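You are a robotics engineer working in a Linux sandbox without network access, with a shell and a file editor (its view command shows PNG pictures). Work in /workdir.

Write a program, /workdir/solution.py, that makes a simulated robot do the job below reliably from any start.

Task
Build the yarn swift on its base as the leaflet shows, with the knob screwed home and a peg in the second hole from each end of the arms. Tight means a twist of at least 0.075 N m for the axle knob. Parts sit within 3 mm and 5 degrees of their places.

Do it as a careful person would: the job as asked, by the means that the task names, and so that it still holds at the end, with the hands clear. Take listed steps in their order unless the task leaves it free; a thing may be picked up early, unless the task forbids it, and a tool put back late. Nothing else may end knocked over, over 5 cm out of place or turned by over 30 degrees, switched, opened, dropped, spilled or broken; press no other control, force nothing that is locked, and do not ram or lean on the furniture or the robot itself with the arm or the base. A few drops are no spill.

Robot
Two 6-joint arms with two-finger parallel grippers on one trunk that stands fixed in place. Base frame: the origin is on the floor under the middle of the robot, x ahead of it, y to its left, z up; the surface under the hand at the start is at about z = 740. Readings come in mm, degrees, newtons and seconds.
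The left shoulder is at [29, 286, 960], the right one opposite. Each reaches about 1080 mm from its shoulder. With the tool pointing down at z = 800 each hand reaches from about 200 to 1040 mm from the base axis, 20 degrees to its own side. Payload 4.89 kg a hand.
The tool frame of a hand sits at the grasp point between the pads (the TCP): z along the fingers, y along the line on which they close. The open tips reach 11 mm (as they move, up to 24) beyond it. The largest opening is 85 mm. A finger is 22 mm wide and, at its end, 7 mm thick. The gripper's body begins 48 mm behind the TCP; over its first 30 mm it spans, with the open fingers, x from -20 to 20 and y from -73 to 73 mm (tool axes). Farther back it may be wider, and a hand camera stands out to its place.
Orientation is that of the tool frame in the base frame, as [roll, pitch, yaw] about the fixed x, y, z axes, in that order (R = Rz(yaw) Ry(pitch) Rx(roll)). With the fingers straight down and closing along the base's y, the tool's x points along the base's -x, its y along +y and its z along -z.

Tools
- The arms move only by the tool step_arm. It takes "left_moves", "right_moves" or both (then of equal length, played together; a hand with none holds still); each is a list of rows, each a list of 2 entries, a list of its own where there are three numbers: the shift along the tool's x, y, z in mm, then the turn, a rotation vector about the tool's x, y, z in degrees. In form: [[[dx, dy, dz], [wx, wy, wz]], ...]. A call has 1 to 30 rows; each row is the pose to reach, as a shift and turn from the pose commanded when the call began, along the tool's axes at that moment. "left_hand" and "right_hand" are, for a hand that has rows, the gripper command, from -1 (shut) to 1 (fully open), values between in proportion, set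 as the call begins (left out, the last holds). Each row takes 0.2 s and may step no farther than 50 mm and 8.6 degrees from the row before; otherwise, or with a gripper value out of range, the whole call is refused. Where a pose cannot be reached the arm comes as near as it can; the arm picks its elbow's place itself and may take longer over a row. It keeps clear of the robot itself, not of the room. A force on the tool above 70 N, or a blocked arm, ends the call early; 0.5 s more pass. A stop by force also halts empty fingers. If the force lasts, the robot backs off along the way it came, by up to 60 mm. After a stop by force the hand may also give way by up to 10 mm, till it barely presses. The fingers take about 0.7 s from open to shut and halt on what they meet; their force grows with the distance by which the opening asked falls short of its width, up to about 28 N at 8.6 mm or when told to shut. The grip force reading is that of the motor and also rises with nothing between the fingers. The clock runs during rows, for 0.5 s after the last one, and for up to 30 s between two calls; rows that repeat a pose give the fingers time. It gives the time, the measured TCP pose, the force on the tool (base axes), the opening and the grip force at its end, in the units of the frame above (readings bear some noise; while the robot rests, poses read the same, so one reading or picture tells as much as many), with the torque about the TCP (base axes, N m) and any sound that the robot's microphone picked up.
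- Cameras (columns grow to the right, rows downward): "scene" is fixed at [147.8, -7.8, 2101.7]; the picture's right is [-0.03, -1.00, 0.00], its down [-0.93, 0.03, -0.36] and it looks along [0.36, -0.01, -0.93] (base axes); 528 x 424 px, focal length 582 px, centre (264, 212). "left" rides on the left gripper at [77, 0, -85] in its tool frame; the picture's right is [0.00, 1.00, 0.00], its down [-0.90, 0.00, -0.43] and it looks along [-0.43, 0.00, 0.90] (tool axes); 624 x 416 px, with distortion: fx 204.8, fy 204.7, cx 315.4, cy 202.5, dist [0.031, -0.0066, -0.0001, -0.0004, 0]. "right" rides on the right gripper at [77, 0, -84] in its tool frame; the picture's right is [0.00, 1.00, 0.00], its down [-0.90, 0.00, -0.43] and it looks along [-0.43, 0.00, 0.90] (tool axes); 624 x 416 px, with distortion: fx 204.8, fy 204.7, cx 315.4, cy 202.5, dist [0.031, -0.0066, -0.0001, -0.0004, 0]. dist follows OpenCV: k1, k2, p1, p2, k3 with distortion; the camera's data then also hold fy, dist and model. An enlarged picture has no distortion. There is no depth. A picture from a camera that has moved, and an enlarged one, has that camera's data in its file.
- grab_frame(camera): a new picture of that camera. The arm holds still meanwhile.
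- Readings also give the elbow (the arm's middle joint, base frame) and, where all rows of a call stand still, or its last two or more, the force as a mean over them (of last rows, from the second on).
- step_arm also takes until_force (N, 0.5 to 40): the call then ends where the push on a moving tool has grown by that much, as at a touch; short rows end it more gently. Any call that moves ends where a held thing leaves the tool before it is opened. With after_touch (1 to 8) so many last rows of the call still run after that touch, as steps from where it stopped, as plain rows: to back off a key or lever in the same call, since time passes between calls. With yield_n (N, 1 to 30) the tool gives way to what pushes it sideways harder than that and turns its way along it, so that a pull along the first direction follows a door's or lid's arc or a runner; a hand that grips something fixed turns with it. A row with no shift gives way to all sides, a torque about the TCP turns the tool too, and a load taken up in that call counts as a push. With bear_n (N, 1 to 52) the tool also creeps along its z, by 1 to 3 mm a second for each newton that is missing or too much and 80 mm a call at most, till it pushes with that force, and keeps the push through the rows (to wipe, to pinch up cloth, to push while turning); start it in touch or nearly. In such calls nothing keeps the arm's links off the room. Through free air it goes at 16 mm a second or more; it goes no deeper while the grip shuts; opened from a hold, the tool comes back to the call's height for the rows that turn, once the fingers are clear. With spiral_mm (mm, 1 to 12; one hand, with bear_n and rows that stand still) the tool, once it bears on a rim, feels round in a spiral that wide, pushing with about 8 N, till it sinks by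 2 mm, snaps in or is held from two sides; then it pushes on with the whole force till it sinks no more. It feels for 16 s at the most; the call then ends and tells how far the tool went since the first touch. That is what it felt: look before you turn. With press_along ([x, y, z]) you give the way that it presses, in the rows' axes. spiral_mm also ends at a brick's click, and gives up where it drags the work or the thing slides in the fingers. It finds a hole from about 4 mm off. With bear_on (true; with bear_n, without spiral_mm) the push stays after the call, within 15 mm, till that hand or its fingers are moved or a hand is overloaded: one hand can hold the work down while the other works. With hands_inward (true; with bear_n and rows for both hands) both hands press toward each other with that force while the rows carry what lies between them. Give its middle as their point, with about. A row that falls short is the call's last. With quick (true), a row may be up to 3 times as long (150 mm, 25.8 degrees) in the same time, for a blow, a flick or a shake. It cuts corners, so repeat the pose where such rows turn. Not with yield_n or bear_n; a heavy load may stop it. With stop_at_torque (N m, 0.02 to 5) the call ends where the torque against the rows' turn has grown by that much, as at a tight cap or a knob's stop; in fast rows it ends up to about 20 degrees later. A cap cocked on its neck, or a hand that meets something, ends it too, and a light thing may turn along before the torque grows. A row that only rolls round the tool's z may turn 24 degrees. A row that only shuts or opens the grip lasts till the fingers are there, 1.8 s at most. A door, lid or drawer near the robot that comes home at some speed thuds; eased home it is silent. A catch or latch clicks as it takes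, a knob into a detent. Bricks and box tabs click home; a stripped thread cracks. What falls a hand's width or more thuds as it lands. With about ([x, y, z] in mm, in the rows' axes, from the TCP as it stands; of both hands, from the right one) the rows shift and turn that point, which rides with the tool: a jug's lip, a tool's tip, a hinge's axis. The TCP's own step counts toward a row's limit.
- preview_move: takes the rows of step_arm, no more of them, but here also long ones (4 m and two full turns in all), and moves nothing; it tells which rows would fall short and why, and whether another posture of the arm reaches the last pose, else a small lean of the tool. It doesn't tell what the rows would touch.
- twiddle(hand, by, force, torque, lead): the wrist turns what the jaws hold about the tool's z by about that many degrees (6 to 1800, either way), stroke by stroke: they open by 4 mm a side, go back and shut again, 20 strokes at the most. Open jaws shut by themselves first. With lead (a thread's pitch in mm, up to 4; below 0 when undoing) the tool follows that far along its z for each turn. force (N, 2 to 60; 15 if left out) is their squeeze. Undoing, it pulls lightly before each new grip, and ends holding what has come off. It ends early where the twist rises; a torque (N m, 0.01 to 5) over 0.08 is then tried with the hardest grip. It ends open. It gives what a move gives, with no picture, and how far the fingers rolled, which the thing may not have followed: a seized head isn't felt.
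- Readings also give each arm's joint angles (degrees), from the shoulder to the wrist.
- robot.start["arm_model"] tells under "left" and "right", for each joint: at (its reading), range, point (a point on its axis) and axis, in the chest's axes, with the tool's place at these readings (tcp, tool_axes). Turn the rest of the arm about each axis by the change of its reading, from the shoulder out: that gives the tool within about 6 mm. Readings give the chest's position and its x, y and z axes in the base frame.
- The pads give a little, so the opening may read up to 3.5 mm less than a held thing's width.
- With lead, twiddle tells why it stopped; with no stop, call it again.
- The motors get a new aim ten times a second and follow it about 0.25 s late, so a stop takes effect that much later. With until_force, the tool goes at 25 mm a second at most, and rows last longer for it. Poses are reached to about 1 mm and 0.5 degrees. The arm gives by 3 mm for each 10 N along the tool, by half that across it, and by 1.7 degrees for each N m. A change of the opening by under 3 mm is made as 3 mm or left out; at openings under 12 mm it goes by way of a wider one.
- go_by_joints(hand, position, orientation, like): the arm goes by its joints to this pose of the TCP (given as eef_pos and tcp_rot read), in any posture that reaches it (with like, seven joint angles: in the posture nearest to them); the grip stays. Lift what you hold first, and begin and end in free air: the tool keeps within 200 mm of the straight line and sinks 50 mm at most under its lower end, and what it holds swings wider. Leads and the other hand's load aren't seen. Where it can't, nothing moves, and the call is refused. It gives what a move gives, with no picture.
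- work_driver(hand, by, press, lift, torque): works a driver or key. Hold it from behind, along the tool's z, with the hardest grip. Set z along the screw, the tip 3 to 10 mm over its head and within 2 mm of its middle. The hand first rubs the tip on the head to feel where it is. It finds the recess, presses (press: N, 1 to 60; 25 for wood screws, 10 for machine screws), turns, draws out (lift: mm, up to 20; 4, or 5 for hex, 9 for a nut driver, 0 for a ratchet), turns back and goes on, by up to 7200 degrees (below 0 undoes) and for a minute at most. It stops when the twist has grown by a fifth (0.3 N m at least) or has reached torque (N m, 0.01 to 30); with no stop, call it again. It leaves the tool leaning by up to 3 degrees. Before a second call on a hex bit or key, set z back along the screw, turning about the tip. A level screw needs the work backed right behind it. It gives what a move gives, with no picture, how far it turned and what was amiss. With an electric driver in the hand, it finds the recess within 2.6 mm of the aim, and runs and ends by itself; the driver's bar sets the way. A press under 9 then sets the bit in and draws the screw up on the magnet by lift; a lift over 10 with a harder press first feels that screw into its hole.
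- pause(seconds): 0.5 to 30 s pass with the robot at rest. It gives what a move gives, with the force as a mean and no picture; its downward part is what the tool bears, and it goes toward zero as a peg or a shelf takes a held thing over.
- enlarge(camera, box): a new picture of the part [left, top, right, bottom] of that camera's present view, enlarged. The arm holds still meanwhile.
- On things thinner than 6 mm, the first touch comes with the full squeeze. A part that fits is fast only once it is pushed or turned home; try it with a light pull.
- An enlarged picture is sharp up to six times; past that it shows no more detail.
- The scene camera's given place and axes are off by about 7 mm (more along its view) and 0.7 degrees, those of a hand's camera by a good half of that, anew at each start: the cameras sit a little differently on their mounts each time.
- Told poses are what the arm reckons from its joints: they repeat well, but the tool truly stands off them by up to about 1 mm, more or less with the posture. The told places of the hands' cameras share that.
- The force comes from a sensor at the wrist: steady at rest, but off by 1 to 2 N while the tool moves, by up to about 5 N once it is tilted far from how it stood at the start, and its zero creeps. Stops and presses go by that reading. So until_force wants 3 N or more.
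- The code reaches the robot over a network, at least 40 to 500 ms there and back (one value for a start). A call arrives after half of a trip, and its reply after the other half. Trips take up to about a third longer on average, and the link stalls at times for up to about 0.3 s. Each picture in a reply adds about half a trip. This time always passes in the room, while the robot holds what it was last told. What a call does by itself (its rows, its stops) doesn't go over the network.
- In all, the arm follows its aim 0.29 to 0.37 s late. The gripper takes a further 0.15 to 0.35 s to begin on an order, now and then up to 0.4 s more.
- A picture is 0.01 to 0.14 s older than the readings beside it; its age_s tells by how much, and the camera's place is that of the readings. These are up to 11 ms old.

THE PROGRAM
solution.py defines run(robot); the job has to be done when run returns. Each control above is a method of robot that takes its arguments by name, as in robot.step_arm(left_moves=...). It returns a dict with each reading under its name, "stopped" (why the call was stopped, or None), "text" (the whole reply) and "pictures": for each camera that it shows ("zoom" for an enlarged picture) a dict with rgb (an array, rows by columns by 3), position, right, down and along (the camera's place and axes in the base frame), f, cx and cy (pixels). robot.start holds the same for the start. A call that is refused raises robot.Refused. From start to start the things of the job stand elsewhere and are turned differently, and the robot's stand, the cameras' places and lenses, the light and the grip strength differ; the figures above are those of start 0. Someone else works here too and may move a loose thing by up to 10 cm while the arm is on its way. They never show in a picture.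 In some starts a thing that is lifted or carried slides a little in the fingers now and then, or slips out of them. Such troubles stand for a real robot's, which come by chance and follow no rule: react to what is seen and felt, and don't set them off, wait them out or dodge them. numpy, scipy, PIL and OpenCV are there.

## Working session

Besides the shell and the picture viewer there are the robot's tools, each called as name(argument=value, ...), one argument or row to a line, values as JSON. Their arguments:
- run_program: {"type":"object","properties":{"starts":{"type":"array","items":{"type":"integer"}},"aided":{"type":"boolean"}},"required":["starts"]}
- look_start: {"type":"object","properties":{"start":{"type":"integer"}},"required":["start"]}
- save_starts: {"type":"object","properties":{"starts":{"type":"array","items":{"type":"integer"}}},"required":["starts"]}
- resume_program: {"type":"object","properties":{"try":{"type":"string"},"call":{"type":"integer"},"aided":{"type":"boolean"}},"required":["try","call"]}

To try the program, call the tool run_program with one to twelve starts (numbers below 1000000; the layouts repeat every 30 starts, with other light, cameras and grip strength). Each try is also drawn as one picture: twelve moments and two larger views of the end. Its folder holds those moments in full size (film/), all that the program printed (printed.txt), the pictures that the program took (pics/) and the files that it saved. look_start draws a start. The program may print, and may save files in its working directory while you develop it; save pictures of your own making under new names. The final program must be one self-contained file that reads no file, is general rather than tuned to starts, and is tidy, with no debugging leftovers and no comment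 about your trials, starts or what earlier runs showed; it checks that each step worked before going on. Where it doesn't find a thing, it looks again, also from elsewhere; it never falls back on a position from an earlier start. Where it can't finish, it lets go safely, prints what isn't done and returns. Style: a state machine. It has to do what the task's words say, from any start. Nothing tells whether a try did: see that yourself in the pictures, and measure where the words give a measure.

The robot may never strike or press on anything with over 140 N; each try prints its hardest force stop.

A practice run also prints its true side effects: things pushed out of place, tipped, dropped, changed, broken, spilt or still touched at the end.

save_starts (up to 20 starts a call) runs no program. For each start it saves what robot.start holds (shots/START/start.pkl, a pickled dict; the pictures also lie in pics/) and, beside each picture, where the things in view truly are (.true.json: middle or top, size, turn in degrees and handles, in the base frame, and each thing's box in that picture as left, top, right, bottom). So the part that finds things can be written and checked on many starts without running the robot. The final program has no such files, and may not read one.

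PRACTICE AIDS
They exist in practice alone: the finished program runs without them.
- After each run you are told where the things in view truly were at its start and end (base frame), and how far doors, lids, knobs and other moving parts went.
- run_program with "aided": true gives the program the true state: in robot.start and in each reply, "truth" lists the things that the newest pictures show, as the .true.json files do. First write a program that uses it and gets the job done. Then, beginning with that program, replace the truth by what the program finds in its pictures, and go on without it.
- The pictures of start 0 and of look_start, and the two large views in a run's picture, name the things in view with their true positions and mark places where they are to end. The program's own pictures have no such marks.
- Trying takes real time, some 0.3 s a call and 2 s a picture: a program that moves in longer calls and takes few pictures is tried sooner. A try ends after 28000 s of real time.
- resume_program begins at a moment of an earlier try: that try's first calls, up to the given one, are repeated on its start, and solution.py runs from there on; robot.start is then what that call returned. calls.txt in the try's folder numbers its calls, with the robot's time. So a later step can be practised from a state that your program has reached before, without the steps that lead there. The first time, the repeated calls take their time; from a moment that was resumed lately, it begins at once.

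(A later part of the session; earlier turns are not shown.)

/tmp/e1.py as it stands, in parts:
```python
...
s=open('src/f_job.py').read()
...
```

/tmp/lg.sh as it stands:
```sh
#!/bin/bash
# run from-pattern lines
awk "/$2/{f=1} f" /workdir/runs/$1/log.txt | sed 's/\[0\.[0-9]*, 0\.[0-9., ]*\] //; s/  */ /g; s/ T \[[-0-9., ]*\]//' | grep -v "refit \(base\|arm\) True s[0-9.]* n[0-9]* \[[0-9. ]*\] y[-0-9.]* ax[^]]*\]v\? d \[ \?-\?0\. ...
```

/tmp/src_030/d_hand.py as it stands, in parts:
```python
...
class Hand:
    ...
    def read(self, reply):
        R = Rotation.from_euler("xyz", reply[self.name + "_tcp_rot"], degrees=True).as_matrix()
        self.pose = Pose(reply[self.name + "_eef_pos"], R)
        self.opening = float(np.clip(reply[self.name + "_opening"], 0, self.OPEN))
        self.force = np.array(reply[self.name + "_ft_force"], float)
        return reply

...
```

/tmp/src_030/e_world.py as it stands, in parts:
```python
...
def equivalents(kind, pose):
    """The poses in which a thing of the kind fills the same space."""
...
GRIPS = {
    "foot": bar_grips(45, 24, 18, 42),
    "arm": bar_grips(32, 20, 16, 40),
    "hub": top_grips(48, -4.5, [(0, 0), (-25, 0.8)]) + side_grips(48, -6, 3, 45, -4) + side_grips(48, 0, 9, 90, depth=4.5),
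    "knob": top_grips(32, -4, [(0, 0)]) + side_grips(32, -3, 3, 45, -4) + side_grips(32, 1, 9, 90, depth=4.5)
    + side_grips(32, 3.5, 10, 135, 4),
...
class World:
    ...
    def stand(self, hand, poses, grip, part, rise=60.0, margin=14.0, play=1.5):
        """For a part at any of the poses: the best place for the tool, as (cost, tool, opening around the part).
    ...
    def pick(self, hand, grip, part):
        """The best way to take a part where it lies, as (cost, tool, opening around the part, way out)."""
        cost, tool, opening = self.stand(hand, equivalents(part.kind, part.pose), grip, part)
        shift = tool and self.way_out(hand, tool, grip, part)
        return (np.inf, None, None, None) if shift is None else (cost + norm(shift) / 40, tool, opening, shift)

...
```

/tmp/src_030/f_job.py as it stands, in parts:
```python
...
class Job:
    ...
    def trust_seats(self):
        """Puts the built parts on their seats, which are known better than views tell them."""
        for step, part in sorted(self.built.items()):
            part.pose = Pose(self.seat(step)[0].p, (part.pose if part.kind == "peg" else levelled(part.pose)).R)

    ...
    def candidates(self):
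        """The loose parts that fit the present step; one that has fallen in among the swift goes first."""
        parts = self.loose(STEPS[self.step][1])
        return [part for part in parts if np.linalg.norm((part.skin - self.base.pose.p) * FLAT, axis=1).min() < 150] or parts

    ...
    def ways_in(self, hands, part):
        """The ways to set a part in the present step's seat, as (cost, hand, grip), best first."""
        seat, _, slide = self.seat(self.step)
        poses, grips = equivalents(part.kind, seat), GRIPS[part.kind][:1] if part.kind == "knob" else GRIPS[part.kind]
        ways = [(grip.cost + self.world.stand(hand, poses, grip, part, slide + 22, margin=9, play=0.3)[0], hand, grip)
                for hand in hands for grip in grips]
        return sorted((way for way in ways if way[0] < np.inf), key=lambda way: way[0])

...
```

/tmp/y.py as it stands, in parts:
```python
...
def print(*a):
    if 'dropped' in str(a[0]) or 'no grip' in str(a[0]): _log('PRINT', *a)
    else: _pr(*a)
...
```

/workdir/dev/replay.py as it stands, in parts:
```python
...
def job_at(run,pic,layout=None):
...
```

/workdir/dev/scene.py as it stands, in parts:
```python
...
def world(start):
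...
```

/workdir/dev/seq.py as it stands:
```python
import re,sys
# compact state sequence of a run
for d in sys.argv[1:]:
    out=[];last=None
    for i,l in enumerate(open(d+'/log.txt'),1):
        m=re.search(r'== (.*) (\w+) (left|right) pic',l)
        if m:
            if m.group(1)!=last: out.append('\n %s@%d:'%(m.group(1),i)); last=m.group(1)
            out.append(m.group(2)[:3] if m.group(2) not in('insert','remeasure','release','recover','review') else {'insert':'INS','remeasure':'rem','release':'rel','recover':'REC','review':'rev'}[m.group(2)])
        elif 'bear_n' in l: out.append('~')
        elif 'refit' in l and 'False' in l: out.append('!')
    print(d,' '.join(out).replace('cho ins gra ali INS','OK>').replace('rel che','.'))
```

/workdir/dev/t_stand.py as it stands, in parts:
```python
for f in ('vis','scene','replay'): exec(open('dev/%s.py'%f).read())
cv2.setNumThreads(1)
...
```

run_program(
  starts=[211,213,214,216,217,220,222,223,225,226,228,229],
  aided=true,
)

```text
start 211: the program ran to its end; ended at 1221 s after 506 calls; force stops 0; side effects: none; picture: runs/030_start211/film.png
truly, at the start (base frame, mm): cross foot middle [676.0, 167.0, 760.0], turned -171.0 degrees; swift hub middle [535.0, -371.0, 765.0], turned -154.0 degrees; swift arm middle [652.0, 225.0, 758.0], turned 5.0 degrees; swift arm middle [646.0, 288.0, 758.0], turned 5.0 degrees; skein peg middle [723.0, -273.0, 807.0], turned -75.0 degrees; yarn rest middle [593.0, -339.0, 755.0], turned -75.0 degrees; skein peg middle [735.0, -317.0, 807.0], turned -75.0 degrees; yarn rest middle [606.0, -445.0, 755.0], turned -89.0 degrees; skein peg middle [748.0, -361.0, 807.0], turned -75.0 degrees; yarn rest middle [641.0, -303.0, 755.0], turned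 -153.0 degrees; skein peg middle [760.0, -406.0, 807.0], turned -75.0 degrees; yarn rest middle [684.0, -378.0, 755.0], turned 21.0 degrees; axle knob middle [546.0, -440.0, 758.0], turned -75.0 degrees; fittings board middle [631.0, -370.0, 754.0], turned -75.0 degrees; arm board middle [652.0, 220.0, 746.0], turned -85.0 degrees; swift base middle [652.0, -50.0, 786.0], turned -90.0 degrees
truly, at the end (base frame, mm): cross foot middle [653.0, -50.0, 752.0], turned 180.0 degrees; swift hub middle [653.0, -50.0, 781.0], turned -123.0 degrees; swift arm middle [653.0, -50.0, 809.0], turned -45.0 degrees; swift arm middle [653.0, -50.0, 809.0], turned 45.0 degrees; skein peg middle [746.0, 41.0, 858.0], turned -56.0 degrees; yarn rest middle [745.0, -142.0, 826.0], turned -132.0 degrees; skein peg middle [745.0, -142.0, 858.0], turned -54.0 degrees; yarn rest middle [746.0, 41.0, 826.0], turned -114.0 degrees; skein peg middle [561.0, -141.0, 858.0], turned 101.0 degrees; yarn rest middle [562.0, 42.0, 826.0], turned 155.0 degrees; skein peg middle [562.0, 42.0, 858.0], turned -34.0 degrees; yarn rest middle [561.0, -141.0, 826.0], turned 75.0 degrees; axle knob middle [653.0, -50.0, 830.0], turned -28.0 degrees; fittings board middle [631.0, -370.0, 754.0], turned -75.0 degrees
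The yarn swift is built.

start 213: the program ran to its end; ended at 1274 s after 592 calls; force stops 0; side effects: none; picture: runs/030_start213/film.png
truly, at the start (base frame, mm): cross foot middle [643.0, 202.0, 761.0], turned -18.0 degrees; swift hub middle [481.0, -328.0, 765.0], turned -83.0 degrees; swift arm middle [659.0, 319.0, 758.0], turned 1.0 degrees; swift arm middle [658.0, 382.0, 758.0], turned 1.0 degrees; skein peg middle [723.0, -293.0, 807.0], turned -93.0 degrees; yarn rest middle [567.0, -340.0, 755.0], turned -108.0 degrees; skein peg middle [720.0, -339.0, 807.0], turned -93.0 degrees; yarn rest middle [576.0, -417.0, 755.0], turned 85.0 degrees; skein peg middle [718.0, -385.0, 807.0], turned -93.0 degrees; yarn rest middle [659.0, -278.0, 755.0], turned 132.0 degrees; skein peg middle [715.0, -430.0, 807.0], turned -93.0 degrees; yarn rest middle [645.0, -358.0, 755.0], turned -99.0 degrees; axle knob middle [475.0, -465.0, 752.0], turned -19.0 degrees; swift base middle [652.0, -50.0, 786.0], turned -90.0 degrees; arm board middle [659.0, 314.0, 746.0], turned -89.0 degrees; fittings board middle [604.0, -355.0, 754.0], turned -93.0 degrees
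truly, at the end (base frame, mm): cross foot middle [651.0, -50.0, 752.0], turned 0.0 degrees; swift hub middle [651.0, -50.0, 781.0], turned -41.0 degrees; swift arm middle [651.0, -50.0, 809.0], turned -45.0 degrees; swift arm middle [651.0, -50.0, 809.0], turned 45.0 degrees; skein peg middle [559.0, -141.0, 858.0], turned 57.0 degrees; yarn rest middle [743.0, 41.0, 826.0], turned -171.0 degrees; skein peg middle [560.0, 42.0, 858.0], turned -43.0 degrees; yarn rest middle [742.0, -142.0, 826.0], turned 58.0 degrees; skein peg middle [742.0, -142.0, 858.0], turned -81.0 degrees; yarn rest middle [558.0, -141.0, 826.0], turned -77.0 degrees; skein peg middle [743.0, 41.0, 858.0], turned -56.0 degrees; yarn rest middle [560.0, 42.0, 826.0], turned -142.0 degrees; axle knob middle [651.0, -50.0, 830.0], turned 132.0 degrees; fittings board middle [604.0, -355.0, 754.0], turned -93.0 degrees; arm board middle [659.0, 314.0, 746.0], turned -89.0 degrees
The yarn swift is built.

start 214: the program ran to its end; ended at 1284 s after 493 calls; force stops 0; side effects: none; picture: runs/030_start214/film.png
truly, at the start (base frame, mm): cross foot middle [677.0, 375.0, 760.0], turned 1.0 degrees; swift hub middle [596.0, -133.0, 765.0], turned -94.0 degrees; swift arm middle [716.0, 443.0, 758.0], turned 1.0 degrees; swift arm middle [715.0, 506.0, 758.0], turned 1.0 degrees; skein peg middle [812.0, -131.0, 807.0], turned -94.0 degrees; yarn rest middle [669.0, -121.0, 755.0], turned 84.0 degrees; skein peg middle [809.0, -177.0, 807.0], turned -94.0 degrees; yarn rest middle [649.0, -210.0, 755.0], turned 10.0 degrees; skein peg middle [805.0, -222.0, 807.0], turned -94.0 degrees; yarn rest middle [735.0, -154.0, 755.0], turned -94.0 degrees; skein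 peg middle [802.0, -268.0, 807.0], turned -94.0 degrees; yarn rest middle [728.0, -273.0, 755.0], turned -153.0 degrees; axle knob middle [576.0, -271.0, 758.0], turned -64.0 degrees; arm board middle [716.0, 438.0, 746.0], turned -89.0 degrees; fittings board middle [692.0, -191.0, 754.0], turned -94.0 degrees; swift base middle [702.0, 100.0, 786.0], turned -90.0 degrees
truly, at the end (base frame, mm): cross foot middle [702.0, 100.0, 752.0], turned 0.0 degrees; swift hub middle [702.0, 101.0, 781.0], turned -80.0 degrees; swift arm middle [702.0, 100.0, 809.0], turned -46.0 degrees; swift arm middle [702.0, 100.0, 809.0], turned 44.0 degrees; skein peg middle [795.0, 191.0, 858.0], turned -35.0 degrees; yarn rest middle [793.0, 7.0, 826.0], turned -98.0 degrees; skein peg middle [608.0, 10.0, 858.0], turned -101.0 degrees; yarn rest middle [795.0, 190.0, 826.0], turned 61.0 degrees; skein peg middle [612.0, 194.0, 858.0], turned -57.0 degrees; yarn rest middle [609.0, 11.0, 826.0], turned -62.0 degrees; skein peg middle [792.0, 7.0, 858.0], turned -58.0 degrees; yarn rest middle [612.0, 194.0, 826.0], turned 109.0 degrees; axle knob middle [702.0, 100.0, 830.0], turned -29.0 degrees; arm board middle [716.0, 438.0, 746.0], turned -89.0 degrees
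The yarn swift is built.

start 216: the program ran to its end; ended at 311 s after 103 calls; force stops 0; side effects: none; picture: runs/030_start216/film.png
truly, at the start (base frame, mm): cross foot middle [607.0, 198.0, 760.0], turned -8.0 degrees; swift hub middle [497.0, -372.0, 765.0], turned -108.0 degrees; swift arm middle [655.0, 259.0, 758.0], turned -8.0 degrees; swift arm middle [663.0, 322.0, 758.0], turned -8.0 degrees; skein peg middle [724.0, -331.0, 807.0], turned -85.0 degrees; yarn rest middle [574.0, -400.0, 755.0], turned 14.0 degrees; skein peg middle [729.0, -377.0, 807.0], turned -85.0 degrees; yarn rest middle [502.0, -453.0, 755.0], turned 24.0 degrees; skein peg middle [733.0, -423.0, 807.0], turned -85.0 degrees; yarn rest middle [652.0, -367.0, 755.0], turned -85.0 degrees; skein peg middle [737.0, -469.0, 807.0], turned -85.0 degrees; yarn rest middle [660.0, -447.0, 755.0], turned -85.0 degrees; axle knob middle [623.0, -527.0, 752.0], turned -64.0 degrees; swift base middle [652.0, -100.0, 786.0], turned -90.0 degrees; fittings board middle [616.0, -411.0, 754.0], turned -85.0 degrees; arm board middle [654.0, 255.0, 746.0], turned -98.0 degrees
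truly, at the end (base frame, mm): cross foot middle [653.0, -100.0, 752.0], turned 0.0 degrees; swift hub middle [497.0, -372.0, 765.0], turned -108.0 degrees; swift arm middle [655.0, 259.0, 758.0], turned -8.0 degrees; swift arm middle [663.0, 322.0, 758.0], turned -8.0 degrees; skein peg middle [724.0, -331.0, 807.0], turned -85.0 degrees; yarn rest middle [574.0, -400.0, 755.0], turned 14.0 degrees; skein peg middle [729.0, -377.0, 807.0], turned -85.0 degrees; yarn rest middle [502.0, -453.0, 755.0], turned 24.0 degrees; skein peg middle [733.0, -423.0, 807.0], turned -85.0 degrees; yarn rest middle [652.0, -367.0, 755.0], turned -85.0 degrees; skein peg middle [737.0, -469.0, 807.0], turned -85.0 degrees; yarn rest middle [660.0, -447.0, 755.0], turned -85.0 degrees; axle knob middle [623.0, -527.0, 752.0], turned -64.0 degrees; fittings board middle [616.0, -411.0, 754.0], turned -85.0 degrees
hub: no hand gets at the part
hub: no hand gets at the part
hub: no hand gets at the part
hub: no hand gets at the part
Not done: hub, lower arm, upper arm, knob, peg 1, peg 2, peg 3, peg 4, yarn rest 1, yarn rest 2, yarn rest 3, yarn rest 4

start 217: the program ran to its end; ended at 1362 s after 660 calls; force stops 0; side effects: none; picture: runs/030_start217/film.png
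truly, at the start (base frame, mm): cross foot middle [590.0, 182.0, 762.0], turned 168.0 degrees; swift hub middle [506.0, -360.0, 765.0], turned 97.0 degrees; swift arm middle [655.0, 295.0, 758.0], turned 0.0 degrees; swift arm middle [654.0, 358.0, 758.0], turned 0.0 degrees; skein peg middle [720.0, -289.0, 807.0], turned -85.0 degrees; yarn rest middle [580.0, -329.0, 755.0], turned -85.0 degrees; skein peg middle [724.0, -335.0, 807.0], turned -85.0 degrees; yarn rest middle [586.0, -409.0, 755.0], turned -85.0 degrees; skein peg middle [727.0, -381.0, 807.0], turned -85.0 degrees; yarn rest middle [648.0, -324.0, 755.0], turned -85.0 degrees; skein peg middle [731.0, -427.0, 807.0], turned -85.0 degrees; yarn rest middle [654.0, -404.0, 755.0], turned -85.0 degrees; axle knob middle [484.0, -440.0, 758.0], turned 34.0 degrees; arm board middle [655.0, 290.0, 746.0], turned -90.0 degrees; fittings board middle [611.0, -367.0, 754.0], turned -85.0 degrees; swift base middle [652.0, -50.0, 786.0], turned -90.0 degrees
truly, at the end (base frame, mm): cross foot middle [652.0, -50.0, 752.0], turned 180.0 degrees; swift hub middle [652.0, -50.0, 781.0], turned 121.0 degrees; swift arm middle [652.0, -50.0, 809.0], turned -45.0 degrees; swift arm middle [652.0, -50.0, 809.0], turned 45.0 degrees; skein peg middle [561.0, 42.0, 858.0], turned -55.0 degrees; yarn rest middle [744.0, -141.0, 826.0], turned -121.0 degrees; skein peg middle [744.0, 43.0, 858.0], turned -81.0 degrees; yarn rest middle [744.0, 43.0, 826.0], turned -127.0 degrees; skein peg middle [744.0, -142.0, 858.0], turned -73.0 degrees; yarn rest middle [561.0, 42.0, 826.0], turned -121.0 degrees; skein peg middle [561.0, -141.0, 858.0], turned -169.0 degrees; yarn rest middle [561.0, -141.0, 826.0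], turned 147.0 degrees; axle knob middle [652.0, -50.0, 830.0], turned -65.0 degrees; fittings board middle [611.0, -367.0, 754.0], turned -85.0 degrees
The yarn swift is built.

start 220: the program ran to its end; ended at 1308 s after 603 calls; force stops 0; side effects: none; picture: runs/030_start220/film.png
truly, at the start (base frame, mm): cross foot middle [743.0, 212.0, 760.0], turned -1.0 degrees; swift hub middle [672.0, -253.0, 765.0], turned -94.0 degrees; swift arm middle [785.0, 278.0, 758.0], turned -1.0 degrees; swift arm middle [786.0, 341.0, 758.0], turned -1.0 degrees; skein peg middle [887.0, -247.0, 807.0], turned -94.0 degrees; yarn rest middle [743.0, -267.0, 755.0], turned -94.0 degrees; skein peg middle [885.0, -293.0, 807.0], turned -94.0 degrees; yarn rest middle [738.0, -347.0, 755.0], turned -94.0 degrees; skein peg middle [882.0, -339.0, 807.0], turned -94.0 degrees; yarn rest middle [824.0, -250.0, 755.0], turned -171.0 degrees; skein peg middle [879.0, -385.0, 807.0], turned -94.0 degrees; yarn rest middle [797.0, -370.0, 755.0], turned -80.0 degrees; axle knob middle [677.0, -382.0, 758.0], turned -82.0 degrees; fittings board middle [768.0, -309.0, 754.0], turned -94.0 degrees; arm board middle [785.0, 273.0, 746.0], turned -91.0 degrees; swift base middle [802.0, 0.0, 786.0], turned -90.0 degrees
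truly, at the end (base frame, mm): cross foot middle [803.0, 1.0, 752.0], turned 0.0 degrees; swift hub middle [802.0, 1.0, 781.0], turned -81.0 degrees; swift arm middle [803.0, 1.0, 809.0], turned -46.0 degrees; swift arm middle [803.0, 1.0, 809.0], turned 45.0 degrees; skein peg middle [713.0, 94.0, 858.0], turned -57.0 degrees; yarn rest middle [893.0, -92.0, 826.0], turned 57.0 degrees; skein peg middle [893.0, -93.0, 858.0], turned -90.0 degrees; yarn rest middle [896.0, 93.0, 826.0], turned -17.0 degrees; skein peg middle [895.0, 93.0, 858.0], turned -56.0 degrees; yarn rest middle [711.0, -90.0, 826.0], turned -139.0 degrees; skein peg middle [711.0, -91.0, 858.0], turned -168.0 degrees; yarn rest middle [713.0, 94.0, 826.0], turned 108.0 degrees; axle knob middle [803.0, 1.0, 830.0], turned -44.0 degrees
The yarn swift is built.

start 222: the program ran to its end; ended at 1223 s after 556 calls; force stops 0; side effects: none; picture: runs/030_start222/film.png
truly, at the start (base frame, mm): cross foot middle [695.0, 187.0, 760.0], turned 5.0 degrees; swift hub middle [563.0, -343.0, 765.0], turned -94.0 degrees; swift arm middle [729.0, 257.0, 758.0], turned 5.0 degrees; swift arm middle [723.0, 320.0, 758.0], turned 5.0 degrees; skein peg middle [778.0, -340.0, 807.0], turned -94.0 degrees; yarn rest middle [643.0, -377.0, 755.0], turned -80.0 degrees; skein peg middle [775.0, -386.0, 807.0], turned -94.0 degrees; yarn rest middle [578.0, -409.0, 755.0], turned -9.0 degrees; skein peg middle [771.0, -432.0, 807.0], turned -94.0 degrees; yarn rest middle [711.0, -369.0, 755.0], turned -161.0 degrees; skein peg middle [768.0, -478.0, 807.0], turned -94.0 degrees; yarn rest middle [698.0, -476.0, 755.0], turned 170.0 degrees; axle knob middle [570.0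, -466.0, 758.0], turned 48.0 degrees; arm board middle [729.0, 252.0, 746.0], turned -85.0 degrees; fittings board middle [658.0, -400.0, 754.0], turned -94.0 degrees; swift base middle [702.0, -100.0, 786.0], turned -90.0 degrees
truly, at the end (base frame, mm): cross foot middle [701.0, -100.0, 752.0], turned 0.0 degrees; swift hub middle [701.0, -100.0, 781.0], turned -64.0 degrees; swift arm middle [702.0, -100.0, 809.0], turned -45.0 degrees; swift arm middle [702.0, -100.0, 809.0], turned 44.0 degrees; skein peg middle [609.0, -190.0, 858.0], turned -80.0 degrees; yarn rest middle [794.0, -191.0, 826.0], turned -141.0 degrees; skein peg middle [609.0, -8.0, 858.0], turned -34.0 degrees; yarn rest middle [795.0, -9.0, 826.0], turned -87.0 degrees; skein peg middle [794.0, -191.0, 858.0], turned -55.0 degrees; yarn rest middle [608.0, -8.0, 826.0], turned 151.0 degrees; skein peg middle [795.0, -9.0, 858.0], turned -56.0 degrees; yarn rest middle [609.0, -190.0, 826.0], turned -85.0 degrees; axle knob middle [701.0, -100.0, 830.0], turned 161.0 degrees; fittings board middle [658.0, -400.0, 754.0], turned -94.0 degrees
The yarn swift is built.

start 223: the program ran to its end; ended at 1712 s after 702 calls; force stops 0; side effects: none; picture: runs/030_start223/film.png
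truly, at the start (base frame, mm): cross foot middle [780.0, 333.0, 762.0], turned -6.0 degrees; swift hub middle [664.0, -234.0, 765.0], turned 79.0 degrees; swift arm middle [805.0, 438.0, 758.0], turned 5.0 degrees; swift arm middle [799.0, 500.0, 758.0], turned 5.0 degrees; skein peg middle [878.0, -144.0, 807.0], turned -86.0 degrees; yarn rest middle [707.0, -160.0, 755.0], turned -172.0 degrees; skein peg middle [881.0, -190.0, 807.0], turned -86.0 degrees; yarn rest middle [742.0, -262.0, 755.0], turned -86.0 degrees; skein peg middle [884.0, -236.0, 807.0], turned -86.0 degrees; yarn rest middle [805.0, -178.0, 755.0], turned -86.0 degrees; skein peg middle [887.0, -282.0, 807.0], turned -86.0 degrees; yarn rest middle [807.0, -246.0, 755.0], turned 85.0 degrees; axle knob middle [658.0, -309.0, 758.0], turned -176.0 degrees; fittings board middle [768.0, -221.0, 754.0], turned -86.0 degrees; arm board middle [805.0, 433.0, 746.0], turned -85.0 degrees; swift base middle [802.0, 100.0, 786.0], turned -90.0 degrees
truly, at the end (base frame, mm): cross foot middle [802.0, 101.0, 752.0], turned 0.0 degrees; swift hub middle [802.0, 100.0, 781.0], turned 106.0 degrees; swift arm middle [803.0, 100.0, 809.0], turned -46.0 degrees; swift arm middle [803.0, 100.0, 809.0], turned 44.0 degrees; skein peg middle [896.0, 191.0, 858.0], turned -58.0 degrees; yarn rest middle [896.0, 191.0, 826.0], turned -160.0 degrees; skein peg middle [709.0, 10.0, 858.0], turned -57.0 degrees; yarn rest middle [894.0, 7.0, 826.0], turned -54.0 degrees; skein peg middle [712.0, 194.0, 858.0], turned -57.0 degrees; yarn rest middle [710.0, 10.0, 826.0], turned -35.0 degrees; skein peg middle [893.0, 7.0, 858.0], turned -57.0 degrees; yarn rest middle [712.0, 194.0, 826.0], turned 108.0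 degrees; axle knob middle [803.0, 101.0, 830.0], turned -119.0 degrees
yarn rest 2: the fingers met something on the way down
yarn rest 2: the fingers met something on the way down
yarn rest 2: the fingers met something on the way down
yarn rest 2: the fingers met something on the way down
yarn rest 2: the fingers met something on the way down
yarn rest 2: the fingers met something on the way down
yarn rest 2: the fingers met something on the way down
The yarn swift is built.

start 225: the program ran to its end; ended at 1453 s after 598 calls; force stops 0; side effects: none; picture: runs/030_start225/film.png
truly, at the start (base frame, mm): cross foot middle [751.0, 362.0, 760.0], turned -7.0 degrees; swift hub middle [665.0, -195.0, 765.0], turned -105.0 degrees; swift arm middle [799.0, 423.0, 758.0], turned -7.0 degrees; swift arm middle [807.0, 486.0, 758.0], turned -7.0 degrees; skein peg middle [897.0, -151.0, 807.0], turned -90.0 degrees; yarn rest middle [754.0, -180.0, 755.0], turned -90.0 degrees; skein peg middle [897.0, -197.0, 807.0], turned -90.0 degrees; yarn rest middle [754.0, -260.0, 755.0], turned -90.0 degrees; skein peg middle [897.0, -243.0, 807.0], turned -90.0 degrees; yarn rest middle [822.0, -180.0, 755.0], turned -90.0 degrees; skein peg middle [897.0, -289.0, 807.0], turned -90.0 degrees; yarn rest middle [822.0, -260.0, 755.0], turned -90.0 degrees; axle knob middle [702.0, -303.0, 758.0], turned 18.0 degrees; arm board middle [799.0, 419.0, 746.0], turned -97.0 degrees; swift base middle [802.0, 100.0, 786.0], turned -90.0 degrees
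truly, at the end (base frame, mm): cross foot middle [802.0, 100.0, 752.0], turned 0.0 degrees; swift hub middle [802.0, 100.0, 781.0], turned -79.0 degrees; swift arm middle [803.0, 100.0, 809.0], turned -45.0 degrees; swift arm middle [803.0, 100.0, 809.0], turned 44.0 degrees; skein peg middle [709.0, 10.0, 858.0], turned -81.0 degrees; yarn rest middle [896.0, 191.0, 826.0], turned -92.0 degrees; skein peg middle [711.0, 192.0, 858.0], turned -66.0 degrees; yarn rest middle [894.0, 9.0, 826.0], turned -81.0 degrees; skein peg middle [894.0, 8.0, 858.0], turned -57.0 degrees; yarn rest middle [822.0, -180.0, 755.0], turned -90.0 degrees; skein peg middle [896.0, 190.0, 858.0], turned -58.0 degrees; yarn rest middle [822.0, -260.0, 755.0], turned -90.0 degrees; axle knob middle [802.0, 100.0, 830.0], turned 129.0 degrees
knob: the left hand was stopped: stopped in row 5 (left hand): the held thing left the tool; the commanded pose is now the measured one
knob: the left hand was stopped: stopped in row 6 (left hand): the held thing left the tool; the commanded pose is now the measured one
yarn rest 3: no hand gets at the part
yarn rest 3: no hand gets at the part
yarn rest 3: no hand gets at the part
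yarn rest 3: no hand gets at the part
Not done: yarn rest 3, yarn rest 4

start 226: the program ran to its end; ended at 1242 s after 575 calls; force stops 0; side effects: none; picture: runs/030_start226/film.png
truly, at the start (base frame, mm): cross foot middle [772.0, 226.0, 762.0], turned -161.0 degrees; swift hub middle [621.0, -264.0, 765.0], turned -90.0 degrees; swift arm middle [747.0, 321.0, 758.0], turned 3.0 degrees; swift arm middle [744.0, 384.0, 758.0], turned 3.0 degrees; skein peg middle [836.0, -247.0, 807.0], turned -90.0 degrees; yarn rest middle [688.0, -254.0, 755.0], turned 88.0 degrees; skein peg middle [836.0, -293.0, 807.0], turned -90.0 degrees; yarn rest middle [693.0, -355.0, 755.0], turned -90.0 degrees; skein peg middle [836.0, -339.0, 807.0], turned -90.0 degrees; yarn rest middle [759.0, -247.0, 755.0], turned 10.0 degrees; skein peg middle [835.0, -385.0, 807.0], turned -90.0 degrees; yarn rest middle [764.0, -377.0, 755.0], turned -15.0 degrees; axle knob middle [621.0, -359.0, 758.0], turned -90.0 degrees; fittings board middle [721.0, -315.0, 754.0], turned -90.0 degrees; swift base middle [752.0, 0.0, 786.0], turned -90.0 degrees; arm board middle [748.0, 316.0, 746.0], turned -87.0 degrees
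truly, at the end (base frame, mm): cross foot middle [752.0, -1.0, 752.0], turned 180.0 degrees; swift hub middle [752.0, -1.0, 781.0], turned -68.0 degrees; swift arm middle [751.0, -1.0, 809.0], turned -46.0 degrees; swift arm middle [751.0, -1.0, 809.0], turned 44.0 degrees; skein peg middle [657.0, -90.0, 858.0], turned 10.0 degrees; yarn rest middle [841.0, -95.0, 826.0], turned -153.0 degrees; skein peg middle [662.0, 93.0, 858.0], turned -56.0 degrees; yarn rest middle [845.0, 89.0, 826.0], turned -84.0 degrees; skein peg middle [841.0, -95.0, 858.0], turned -58.0 degrees; yarn rest middle [657.0, -90.0, 826.0], turned 23.0 degrees; skein peg middle [845.0, 88.0, 858.0], turned -57.0 degrees; yarn rest middle [661.0, 92.0, 826.0], turned -29.0 degrees; axle knob middle [751.0, -1.0, 830.0], turned -68.0 degrees
The yarn swift is built.

start 228: the program ran to its end; ended at 1512 s after 696 calls; force stops 0; side effects: none; picture: runs/030_start228/film.png
truly, at the start (base frame, mm): cross foot middle [652.0, 291.0, 760.0], turned -2.0 degrees; swift hub middle [582.0, -338.0, 765.0], turned -90.0 degrees; swift arm middle [694.0, 356.0, 758.0], turned -2.0 degrees; swift arm middle [695.0, 419.0, 758.0], turned -2.0 degrees; skein peg middle [798.0, -247.0, 807.0], turned -90.0 degrees; yarn rest middle [604.0, -279.0, 755.0], turned 89.0 degrees; skein peg middle [798.0, -293.0, 807.0], turned -90.0 degrees; yarn rest middle [655.0, -356.0, 755.0], turned -90.0 degrees; skein peg middle [798.0, -339.0, 807.0], turned -90.0 degrees; yarn rest middle [723.0, -276.0, 755.0], turned -90.0 degrees; skein peg middle [798.0, -385.0, 807.0], turned -90.0 degrees; yarn rest middle [723.0, -356.0, 755.0], turned -90.0 degrees; axle knob middle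 [591.0, -434.0, 752.0], turned 37.0 degrees; fittings board middle [683.0, -316.0, 754.0], turned -90.0 degrees; swift base middle [702.0, 0.0, 786.0], turned -90.0 degrees; arm board middle [693.0, 351.0, 746.0], turned -92.0 degrees
truly, at the end (base frame, mm): cross foot middle [702.0, 0.0, 752.0], turned 0.0 degrees; swift hub middle [703.0, 1.0, 781.0], turned -75.0 degrees; swift arm middle [702.0, 1.0, 809.0], turned -45.0 degrees; swift arm middle [702.0, 1.0, 809.0], turned 46.0 degrees; skein peg middle [793.0, -92.0, 858.0], turned -79.0 degrees; yarn rest middle [791.0, 95.0, 826.0], turned 0.0 degrees; skein peg middle [610.0, 92.0, 858.0], turned -56.0 degrees; yarn rest middle [794.0, -92.0, 826.0], turned 171.0 degrees; skein peg middle [612.0, -93.0, 858.0], turned 149.0 degrees; yarn rest middle [610.0, 92.0, 826.0], turned -114.0 degrees; skein peg middle [792.0, 94.0, 858.0], turned -13.0 degrees; yarn rest middle [612.0, -93.0, 826.0], turned -8.0 degrees; axle knob middle [702.0, 1.0, 830.0], turned 73.0 degrees
The yarn swift is built.

start 229: the program ran to its end; ended at 1298 s after 627 calls; force stops 0; side effects: none; picture: runs/030_start229/film.png
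truly, at the start (base frame, mm): cross foot middle [559.0, 224.0, 760.0], turned 5.0 degrees; swift hub middle [471.0, -356.0, 765.0], turned -80.0 degrees; swift arm middle [592.0, 295.0, 758.0], turned 5.0 degrees; swift arm middle [587.0, 357.0, 758.0], turned 5.0 degrees; skein peg middle [680.0, -300.0, 807.0], turned -80.0 degrees; yarn rest middle [544.0, -354.0, 755.0], turned -80.0 degrees; skein peg middle [687.0, -346.0, 807.0], turned -80.0 degrees; yarn rest middle [557.0, -432.0, 755.0], turned -80.0 degrees; skein peg middle [695.0, -391.0, 807.0], turned -80.0 degrees; yarn rest middle [611.0, -342.0, 755.0], turned -80.0 degrees; skein peg middle [703.0, -436.0, 807.0], turned -80.0 degrees; yarn rest middle [624.0, -421.0, 755.0], turned -80.0 degrees; axle knob middle [470.0, -484.0, 758.0], turned 149.0 degrees; swift base middle [602.0, -50.0, 786.0], turned -90.0 degrees; fittings board middle [578.0, -388.0, 754.0], turned -80.0 degrees; arm board middle [593.0, 290.0, 746.0], turned -85.0 degrees
truly, at the end (base frame, mm): cross foot middle [600.0, -50.0, 752.0], turned 0.0 degrees; swift hub middle [600.0, -50.0, 781.0], turned -51.0 degrees; swift arm middle [600.0, -50.0, 809.0], turned -45.0 degrees; swift arm middle [600.0, -50.0, 809.0], turned 45.0 degrees; skein peg middle [692.0, 42.0, 858.0], turned -79.0 degrees; yarn rest middle [692.0, 42.0, 826.0], turned -111.0 degrees; skein peg middle [691.0, -142.0, 858.0], turned -79.0 degrees; yarn rest middle [508.0, 43.0, 826.0], turned 30.0 degrees; skein peg middle [508.0, 43.0, 858.0], turned -34.0 degrees; yarn rest middle [508.0, -141.0, 826.0], turned -28.0 degrees; skein peg middle [507.0, -141.0, 858.0], turned -124.0 degrees; yarn rest middle [692.0, -143.0, 826.0], turned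 -111.0 degrees; axle knob middle [600.0, -50.0, 830.0], turned -164.0 degrees; fittings board middle [578.0, -388.0, 754.0], turned -80.0 degrees; arm board middle [593.0, 290.0, 746.0], turned -85.0 degrees
The yarn swift is built.
```

```bash
cd /workdir && grep -l BUG runs/030_*/log.txt; python dev/seq.py runs/030_start216 runs/030_start225 runs/030_start223 | cut -c1-600; /tmp/lg.sh 030_start216 "== hub choose" 24; /tmp/lg.sh 030_start225 "== yarn rest 3 choose" 16
```

```text
runs/030_start216 
 cross foot@1: sur tak OK> . 
 hub@26: cho ins cho ret rem cho ins cho ret rem cho ins cho ret rem cho ins cho ret giv
runs/030_start225 
 cross foot@1: sur tak OK> . 
 hub@26: OK> ~ . 
 lower arm@45: cho ins gra ali REC sea OK> . 
 upper arm@78: OK> ~ . 
 knob@98: cho ins gra set cho ins gra ali REC sea cho ins gra ali REC sea ! ! ! ! ! cho ins gra REC sea cho ins gra set OK> scr ~ . 
 peg 1@219: rem OK> . 
 peg 2@245: OK> . 
 peg 3@262: OK> . 
 peg 4@279: OK> . 
 yarn rest 1@296: OK> . 
 yarn rest 2@313: OK> . 
 yarn rest 3@330: cho ins cho ins cho ret rem cho ins cho ins cho ret rem cho ins cho ins cho ret rem cho ins cho ins cho ret giv
runs/030_start223 
 cross foot@1: sur tak OK> . 
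 hub@26: OK> . 
 lower arm@43: OK> . 
 upper arm@60: OK> . 
 knob@78: cho ins gra set cho ins gra ali REC sea ! OK> scr ~ . 
 peg 1@136: rem OK> . 
 peg 2@162: OK> . 
 peg 3@179: OK> . 
 peg 4@196: OK> . 
 yarn rest 1@213: OK> . 
 yarn rest 2@230: cho ins gra ali REC sea cho ins gra REC rem cho ins gra REC rem cho ins gra REC rem cho ins gra REC rem cho ins gra REC rem cho ins gra REC rem cho ins gra REC rem OK> . 
 yarn rest 3@397: cho ins gra ali REC sea OK> . 
 yarn rest 4@438: cho ins ! sea cho ins gra ali REC sea OK> . 
 last look@494: cho rem rev
[73 161s] == hub choose left pic 26
[74 170s] == hub inspect right pic 26
[78 176s] refit hub True s0.79 n369 [ 496.72 -371.68 766.18] y1.8 ax[0. 0.] d [ 0.32 -0.13 -0.32] T[-0.3 0.3 1.2] y-108.0 t0
[78 176s] == hub choose right pic 28
[78 176s] == hub rethink right pic 28
[78 176s] PRINT hub: no hand gets at the part
[78 176s] == hub remeasure right pic 28
[82 200s] refit base True s0.70 n608 [651.77 -99.79 752.29] y90.1 ax[ 0. -0.] d [-0.38 -1.16 -0.32] T[-0.2 0.2 0.3] y-90.0 t0
[82 200s] refit base True s0.70 n608 [651.78 -99.79 752.24] y90.1 ax[ 0. -0.] d [ 0.01 -0. -0.05] T[-0.2 0.2 0.2] y-90.0 t0
[82 200s] == hub choose right pic 30
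[82 200s] == hub inspect right pic 30
[86 211s] refit hub True s0.80 n366 [ 496.75 -371.6 766.25] y4.5 ax[0. 0.] d [0.03 0.08 0.07] T[-0.3 0.4 1.2] y-108.0 t0
[86 211s] == hub choose right pic 32
[86 211s] == hub rethink right pic 32
[86 211s] PRINT hub: no hand gets at the part
[86 211s] == hub remeasure right pic 32
[90 237s] refit base True s0.68 n607 [651.71 -99.97 752.41] y90.1 ax[-0. -0.] d [-0.07 -0.18 0.18] T[-0.3 0. 0.4] y-90.0 t0
[90 237s] refit base True s0.68 n607 [651.71 -99.98 752.41] y90.1 ax[-0. -0.] d [ 0. -0.01 -0. ] T[-0.3 0. 0.4] y-90.0 t0
[90 237s] == hub choose right pic 34
[90 237s] == hub inspect right pic 34
[94 248s] refit hub True s0.80 n363 [ 496.65 -371.74 766.11] y7.8 ax[0. 0.] d [-0.1 -0.14 -0.14] T[-0.3 0.3 1.1] y-108.0 t0
[94 248s] == hub choose right pic 36
[94 248s] == hub rethink right pic 36
[94 248s] PRINT hub: no hand gets at the part
[553 1161s] == yarn rest 3 choose right pic 189
[553 1161s] == yarn rest 3 inspect right pic 189
[557 1172s] refit rest True s0.68 n248 [ 821.48 -180.41 756.51] y-1.0 ax[-0. 0.] d [0.33 0.25 1.12] T[-0.5 -0.4 1.5] y-90.0 t0
[557 1172s] == yarn rest 3 choose right pic 191
[557 1172s] == yarn rest 3 inspect right pic 191
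[561 1194s] refit rest True s0.66 n250 [ 821.39 -260.29 756.28] y0.6 ax[-0. 0.] d [-0.42 0.48 0.79] T[-0.6 -0.3 1.3] y-90.0 t0
[561 1194s] == yarn rest 3 choose right pic 193
[561 1194s] == yarn rest 3 rethink right pic 193
[561 1194s] PRINT yarn rest 3: no hand gets at the part
[561 1194s] == yarn rest 3 remeasure right pic 193
[565 1231s] refit base True s0.62 n232 [801.81 99.01 751.77] y90.2 ax[-0. -0.] d [-0.27 -2.49 0.37] T[-0.2 -1. -0.2] y-90.0 t0
[565 1231s] refit arm True s0.58 n600 [802.11 99.55 809.76] y-135.7 ax[ 0.1 -0.2]v d [ 0.25 2.53 -0.39] T[-0.9 -0.5 0.8] y-45.0 t0
[565 1231s] refit arm True s0.60 n838 [801.63 99.63 809.59] y135.1 ax[-0.6 -0.3] d [-0.15 0.64 0.14] T[-1.4 -0.4 0.6] y-45.0 t0
[565 1231s] == yarn rest 3 choose right pic 195
[565 1231s] == yarn rest 3 inspect right pic 195
[569 1248s] refit rest True s0.69 n269 [ 821.24 -180.9 756.2 ] y-0.4 ax[ 0. -0.] d [-0.24 -0.49 -0.31] T[-0.8 -0.9 1.2] y-90.0 t0
```

```bash
cd /workdir && /tmp/lg.sh 030_start223 "== yarn rest 2 choose" 34
```

```text
[391 989s] == yarn rest 2 choose left pic 127
[392 997s] == yarn rest 2 inspect right pic 127
[396 1004s] refit rest True s0.79 n376 [ 741.03 -262.97 756.27] y-5.8 ax[-0. -0.] d [ 0.24 -0.31 0.41] T[-1. -1. 1.3] y-86.0 t0
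[396 1004s] plan right rest [ 741.03 -262.97 756.27] y-5.8 ax[-0. -0.] grip 3
[396 1004s] == yarn rest 2 grasp right pic 129
[398 1010s] refit rest True s0.75 n158 [ 738.91 -262.53 755.5 ] y-5.8 ax[0.1 0.1] d [-2.13 0.45 -0.77] T[-3.1 -0.5 0.5] y-86.0 t0
[399 1014s] . step_arm {'until_force': 7} [728.7, -261.9, 776.7] F [-0.3, -0.3, -0.7] op 56.4 
[403 1020s] hold s0.83/0.84 [ 6.39 -0.62 22.91] d [-0.09 -0.62 0.23] [-0.05 0.02 0.05] alt [-0.72 -0.57 1.06] [-0.09 -0.12 0.11] T[-3.4 -0.1 0.1] y-86.0 t0
[403 1020s] == yarn rest 2 align right pic 131
[406 1027s] DROP yarn rest 2 [ 805.9 -160.5 887. ]
[406 1027s] PRINT yarn rest 2: dropped
[406 1027s] == yarn rest 2 recover right pic 131
[408 1031s] == yarn rest 2 search right pic 131
[412 1037s] refit arm True s0.68 n631 [800.63 100.39 809.39] y-135.4 ax[-0. 0.1]v d [-2.19 -2.15 0.18] T[-1.4 -0.6 0.4] y-46.0 t0
[412 1037s] refit base True s0.70 n249 [801.35 100.68 751.81] y89.6 ax[-0. -0.] d [0.72 0.29 0.11] T[-0.7 -0.3 -0.2] y-90.0 t0
[412 1037s] refit arm True s0.71 n610 [800.63 100.38 809.41] y-135.4 ax[-0. 0.1]v d [-0.75 -0.31 -0.06] T[-1.4 -0.6 0.4] y-46.0 t0
[412 1037s] refit arm True s0.74 n871 [800.89 100.77 809.33] y134.4 ax[-0. -0.1] d [-0.51 0.1 0.07] T[-1.1 -0.2 0.3] y-46.0 t0
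[416 1048s] suspects rest [ 767.75 -230.46 755.81] y-3.1 ax[-0. 0.]; [1048.49 129.56 765.38] y-23.0 ax[-49.2 18.3]v; [994.57 -13.47 764.63] y-11.9 ax[-52.5 14.6]v; [1054.78 156.05 767.99] y-11.2 ax[-5
[420 1057s] refit rest True s0.64 n350 [ 767.57 -230.46 756.25] y-4.1 ax[-0. 0.] d [-0.18 -0. 0.44] T[-1.4 -0.5 1.2] y-74.0 t0
[424 1063s] refit rest True s0.79 n377 [ 767.74 -230.3 756.18] y-2.2 ax[-0. 0.] d [ 0.16 0.16 -0.06] T[-1.3 -0.3 1.2] y-74.0 t0
[424 1063s] == yarn rest 2 choose right pic 139
[424 1063s] == yarn rest 2 inspect right pic 139
[428 1071s] refit rest True s0.79 n375 [ 767.8 -230.39 756.38] y0.9 ax[-0. 0.] d [ 0.07 -0.09 0.2 ] T[-1.2 -0.4 1.4] y-74.0 t0
[428 1071s] plan right rest [ 767.8 -230.39 756.38] y0.9 ax[-0. 0.] grip 3
[428 1071s] == yarn rest 2 grasp right pic 141
[430 1076s] refit rest True s0.81 n158 [ 766. -229.97 755.6 ] y0.9 ax[0.2 0. ] d [-1.8 0.42 -0.79] T[-3. 0. 0.6] y-74.0 t0
[431 1080s] . step_arm {'until_force': 7} [752.0, -227.5, 783.6] F [-0.2, 0.0, 1.8] T op 56.4 stopped in row 10 (right hand): the force on the tool change 
[431 1080s] PRINT yarn rest 2: the fingers met something on the way down
[431 1080s] == yarn rest 2 recover right pic 142
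[435 1088s] == yarn rest 2 remeasure right pic 142
[439 1093s] refit arm True s0.71 n631 [800.75 100.21 809.58] y-135.4 ax[-0. 0.]v d [-0.63 -0.42 0.37] T[-1.3 -0.8 0.6] y-46.0 t0
[439 1093s] refit arm True s0.71 n631 [800.74 100.21 809.6 ] y-135.4 ax[-0. 0.]v d [-0.11 0.1 -0.14] T[-1.3 -0.8 0.6] y-46.0 t0
[439 1093s] refit arm True s0.73 n870 [801.03 100.68 809.44] y134.4 ax[-0. -0.1] d [-0.45 0.15 0.08] T[-1. -0.3 0.4] y-46.0 t0
[439 1093s] == yarn rest 2 choose right pic 144
```

```bash
cd /workdir && cat > /tmp/t2.py <<'EOF'
for f in ('vis','scene','replay'): exec(open('dev/%s.py'%f).read())
import time
def report(J):
    for t in J.world.things: print('  ',t.kind,ps(t.pose))
    print('step',J.step_name,'table',J.world.table)
    J.trust_seats()
    for part in J.candidates():
        print('ways',[(round(c,1),h.name[0],GRIPS[part.kind].index(g)) for c,h,g in J.ways_in(J.hands,part)])
        print('stand',[(h.name[0],n) for h in J.hands for n,g in enumerate(GRIPS[part.kind]) if J.world.stand(h,equivalents(part.kind,part.pose),g,part)[1]])
        print('picks',[(h.name[0],n) for h in J.hands for n,g in enumerate(GRIPS[part.kind]) if J.world.pick(h,g,part)[1]])
report(job_at('030_start216',28))
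report(job_at('030_start225',193))
EOF
python /tmp/t2.py; grep leaflet runs/030_*/log.txt
```

```text
   base [652.15 -98.63 752.61] yaw 90.16 ax [-0.02  0.02]
   leaflet [ 838.89 -229.67  740.51] yaw 11.11 ax [-48.61 -10.01]
   foot [652.13 -98.61 752.22] yaw -179.90 ax [-0. -0.]
   arm [655.65 260.67 758.71] yaw 172.41 ax [-0.04  0.  ]
   arm [663.94 322.91 759.  ] yaw 172.44 ax [ 0.03 -0.01]
   hub [ 496.72 -371.68  766.18] yaw 1.79 ax [0.01 0.  ]
   knob [ 622.4  -528.32  750.31] yaw 0.85 ax [-0.  0.]
   peg [ 732.54 -423.11  808.07] yaw 14.46 ax [-0.18 -0.01]
   peg [ 736.82 -468.99  807.89] yaw 14.82 ax [-0.22 -0.05]
   peg [ 725.05 -331.2   807.07] yaw 0.06 ax [-0.06 -0.04]
   peg [ 728.99 -377.32  807.45] yaw -1.85 ax [-0.01 -0.02]
   rest [ 652.19 -367.62  755.61] yaw -0.06 ax [-0.02  0.  ]
   rest [ 659.92 -447.24  754.5 ] yaw -0.06 ax [-0.02  0.01]
   rest [ 573.65 -399.87  756.56] yaw 0.13 ax [-0.01  0.02]
   rest [ 501.28 -453.54  756.33] yaw -0.40 ax [-0.01  0.01]
   arm tray [654.83 255.49 749.29] yaw 172.41 ax [-0.09  0.02]
   fittings tray [ 609.89 -411.45  749.43] yaw -174.75 ax [-0.05  0.01]
step hub table 740.6073271101143
ways [(np.float64(1.8), 'l', 0), (np.float64(1.8), 'r', 0), (np.float64(3.0), 'l', 1), (np.float64(3.0), 'r', 1), (np.float64(4.4), 'l', 2), (np.float64(4.4), 'r', 2), (np.float64(4.4), 'r', 3), (np.float64(4.5), 'l', 3)]
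stand []
picks []
   base [802.08 101.51 751.4 ] yaw 89.64 ax [-0.01  0.01]
   leaflet [1036.36  158.19  739.85] yaw 2.37 ax [-49.59  -1.8 ]
   foot [802.07 101.52 752.02] yaw 179.62 ax [0. 0.]
   arm [802.07 101.52 809.02] yaw -135.78 ax [ 0. -0.]
   hub [802.07 101.52 781.52] yaw 89.08 ax [0. 0.]
   peg [892.59   8.21 858.02] yaw -6.38 ax [0.02 0.34]
   peg [895.23 192.19 858.02] yaw -10.33 ax [-0.14 -0.04]
   peg [711.56 194.83 858.02] yaw -7.68 ax [-0.09 -0.01]
   peg [708.91  10.85 858.02] yaw -1.86 ax [0.01 0.09]
   rest [895.31 192.21 826.02] yaw -7.38 ax [-0.  0.]
   rest [ 821.48 -180.41  756.51] yaw -1.04 ax [-0.01  0.01]
   rest [892.58   8.01 826.02] yaw -5.41 ax [-0. -0.]
   rest [ 821.39 -260.29  756.28] yaw 0.65 ax [-0.    0.02]
   arm tray [797.82 419.45 748.51] yaw 172.42 ax [-0.01 -0.06]
   fittings tray [ 732.68 -221.35  749.64] yaw 0.37 ax [-0.12 -0.04]
   arm [802.07 101.52 809.02] yaw 134.13 ax [ 0. -0.]
   knob [802.07 101.52 830.02] yaw 89.45 ax [0. 0.]
step yarn rest 2 table 739.3950631123039
ways [(np.float64(2.8), 'l', 2), (np.float64(2.9), 'l', 3), (np.float64(3.0), 'r', 2), (np.float64(3.1), 'r', 3), (np.float64(5.5), 'l', 4), (np.float64(6.1), 'l', 5), (np.float64(6.4), 'r', 4), (np.float64(6.6), 'r', 5)]
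stand []
picks []
ways [(np.float64(2.8), 'l', 2), (np.float64(2.9), 'l', 3), (np.float64(3.0), 'r', 2), (np.float64(3.1), 'r', 3), (np.float64(5.5), 'l', 4), (np.float64(6.1), 'l', 5), (np.float64(6.4), 'r', 4), (np.float64(6.6), 'r', 5)]
stand []
picks []
runs/030_start211/log.txt:[22 41s]   leaflet ['[ 889.9  -105.21  740.11] y-2.8 ax[-49.6   2. ]']
runs/030_start213/log.txt:[22 36s]   leaflet ['[ 851.84 -157.02  739.72] y5.6 ax[-49.5  -4. ]']
runs/030_start214/log.txt:[22 46s]   leaflet ['[932.77  54.02 740.04] y-9.7 ax[-49.   8.]']
runs/030_start216/log.txt:[22 38s]   leaflet ['[ 838.89 -229.67  740.51] y11.1 ax[-48.6 -10. ]']
runs/030_start217/log.txt:[22 35s]   leaflet ['[858.85 -73.88 739.93] y10.4 ax[-48.7  -9.4]']
runs/030_start220/log.txt:[22 38s]   leaflet ['[1027.9   -99.57  740.1 ] y4.2 ax[-49.5  -3.6]']
runs/030_start222/log.txt:[22 37s]   leaflet ['[ 876.19 -157.65  739.89] y-4.2 ax[-49.5   3.2]']
runs/030_start223/log.txt:[22 44s]   leaflet ['[1041.42   92.75  739.92] y-20.4 ax[-46.6  17. ]']
runs/030_start225/log.txt:[22 35s]   leaflet ['[1036.36  158.19  739.85] y2.4 ax[-49.6  -1.8]']
runs/030_start226/log.txt:[22 37s]   leaflet ['[953.49 -41.16 740.5 ] y3.0 ax[-49.5  -3.1]']
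runs/030_start228/log.txt:[22 37s]   leaflet ['[ 906.86 -105.86  740.16] y4.1 ax[-49.5  -4.1]']
runs/030_start229/log.txt:[22 34s]   leaflet ['[ 810.05 -166.38  739.81] y0.0 ax[-49.6   0. ]']
```

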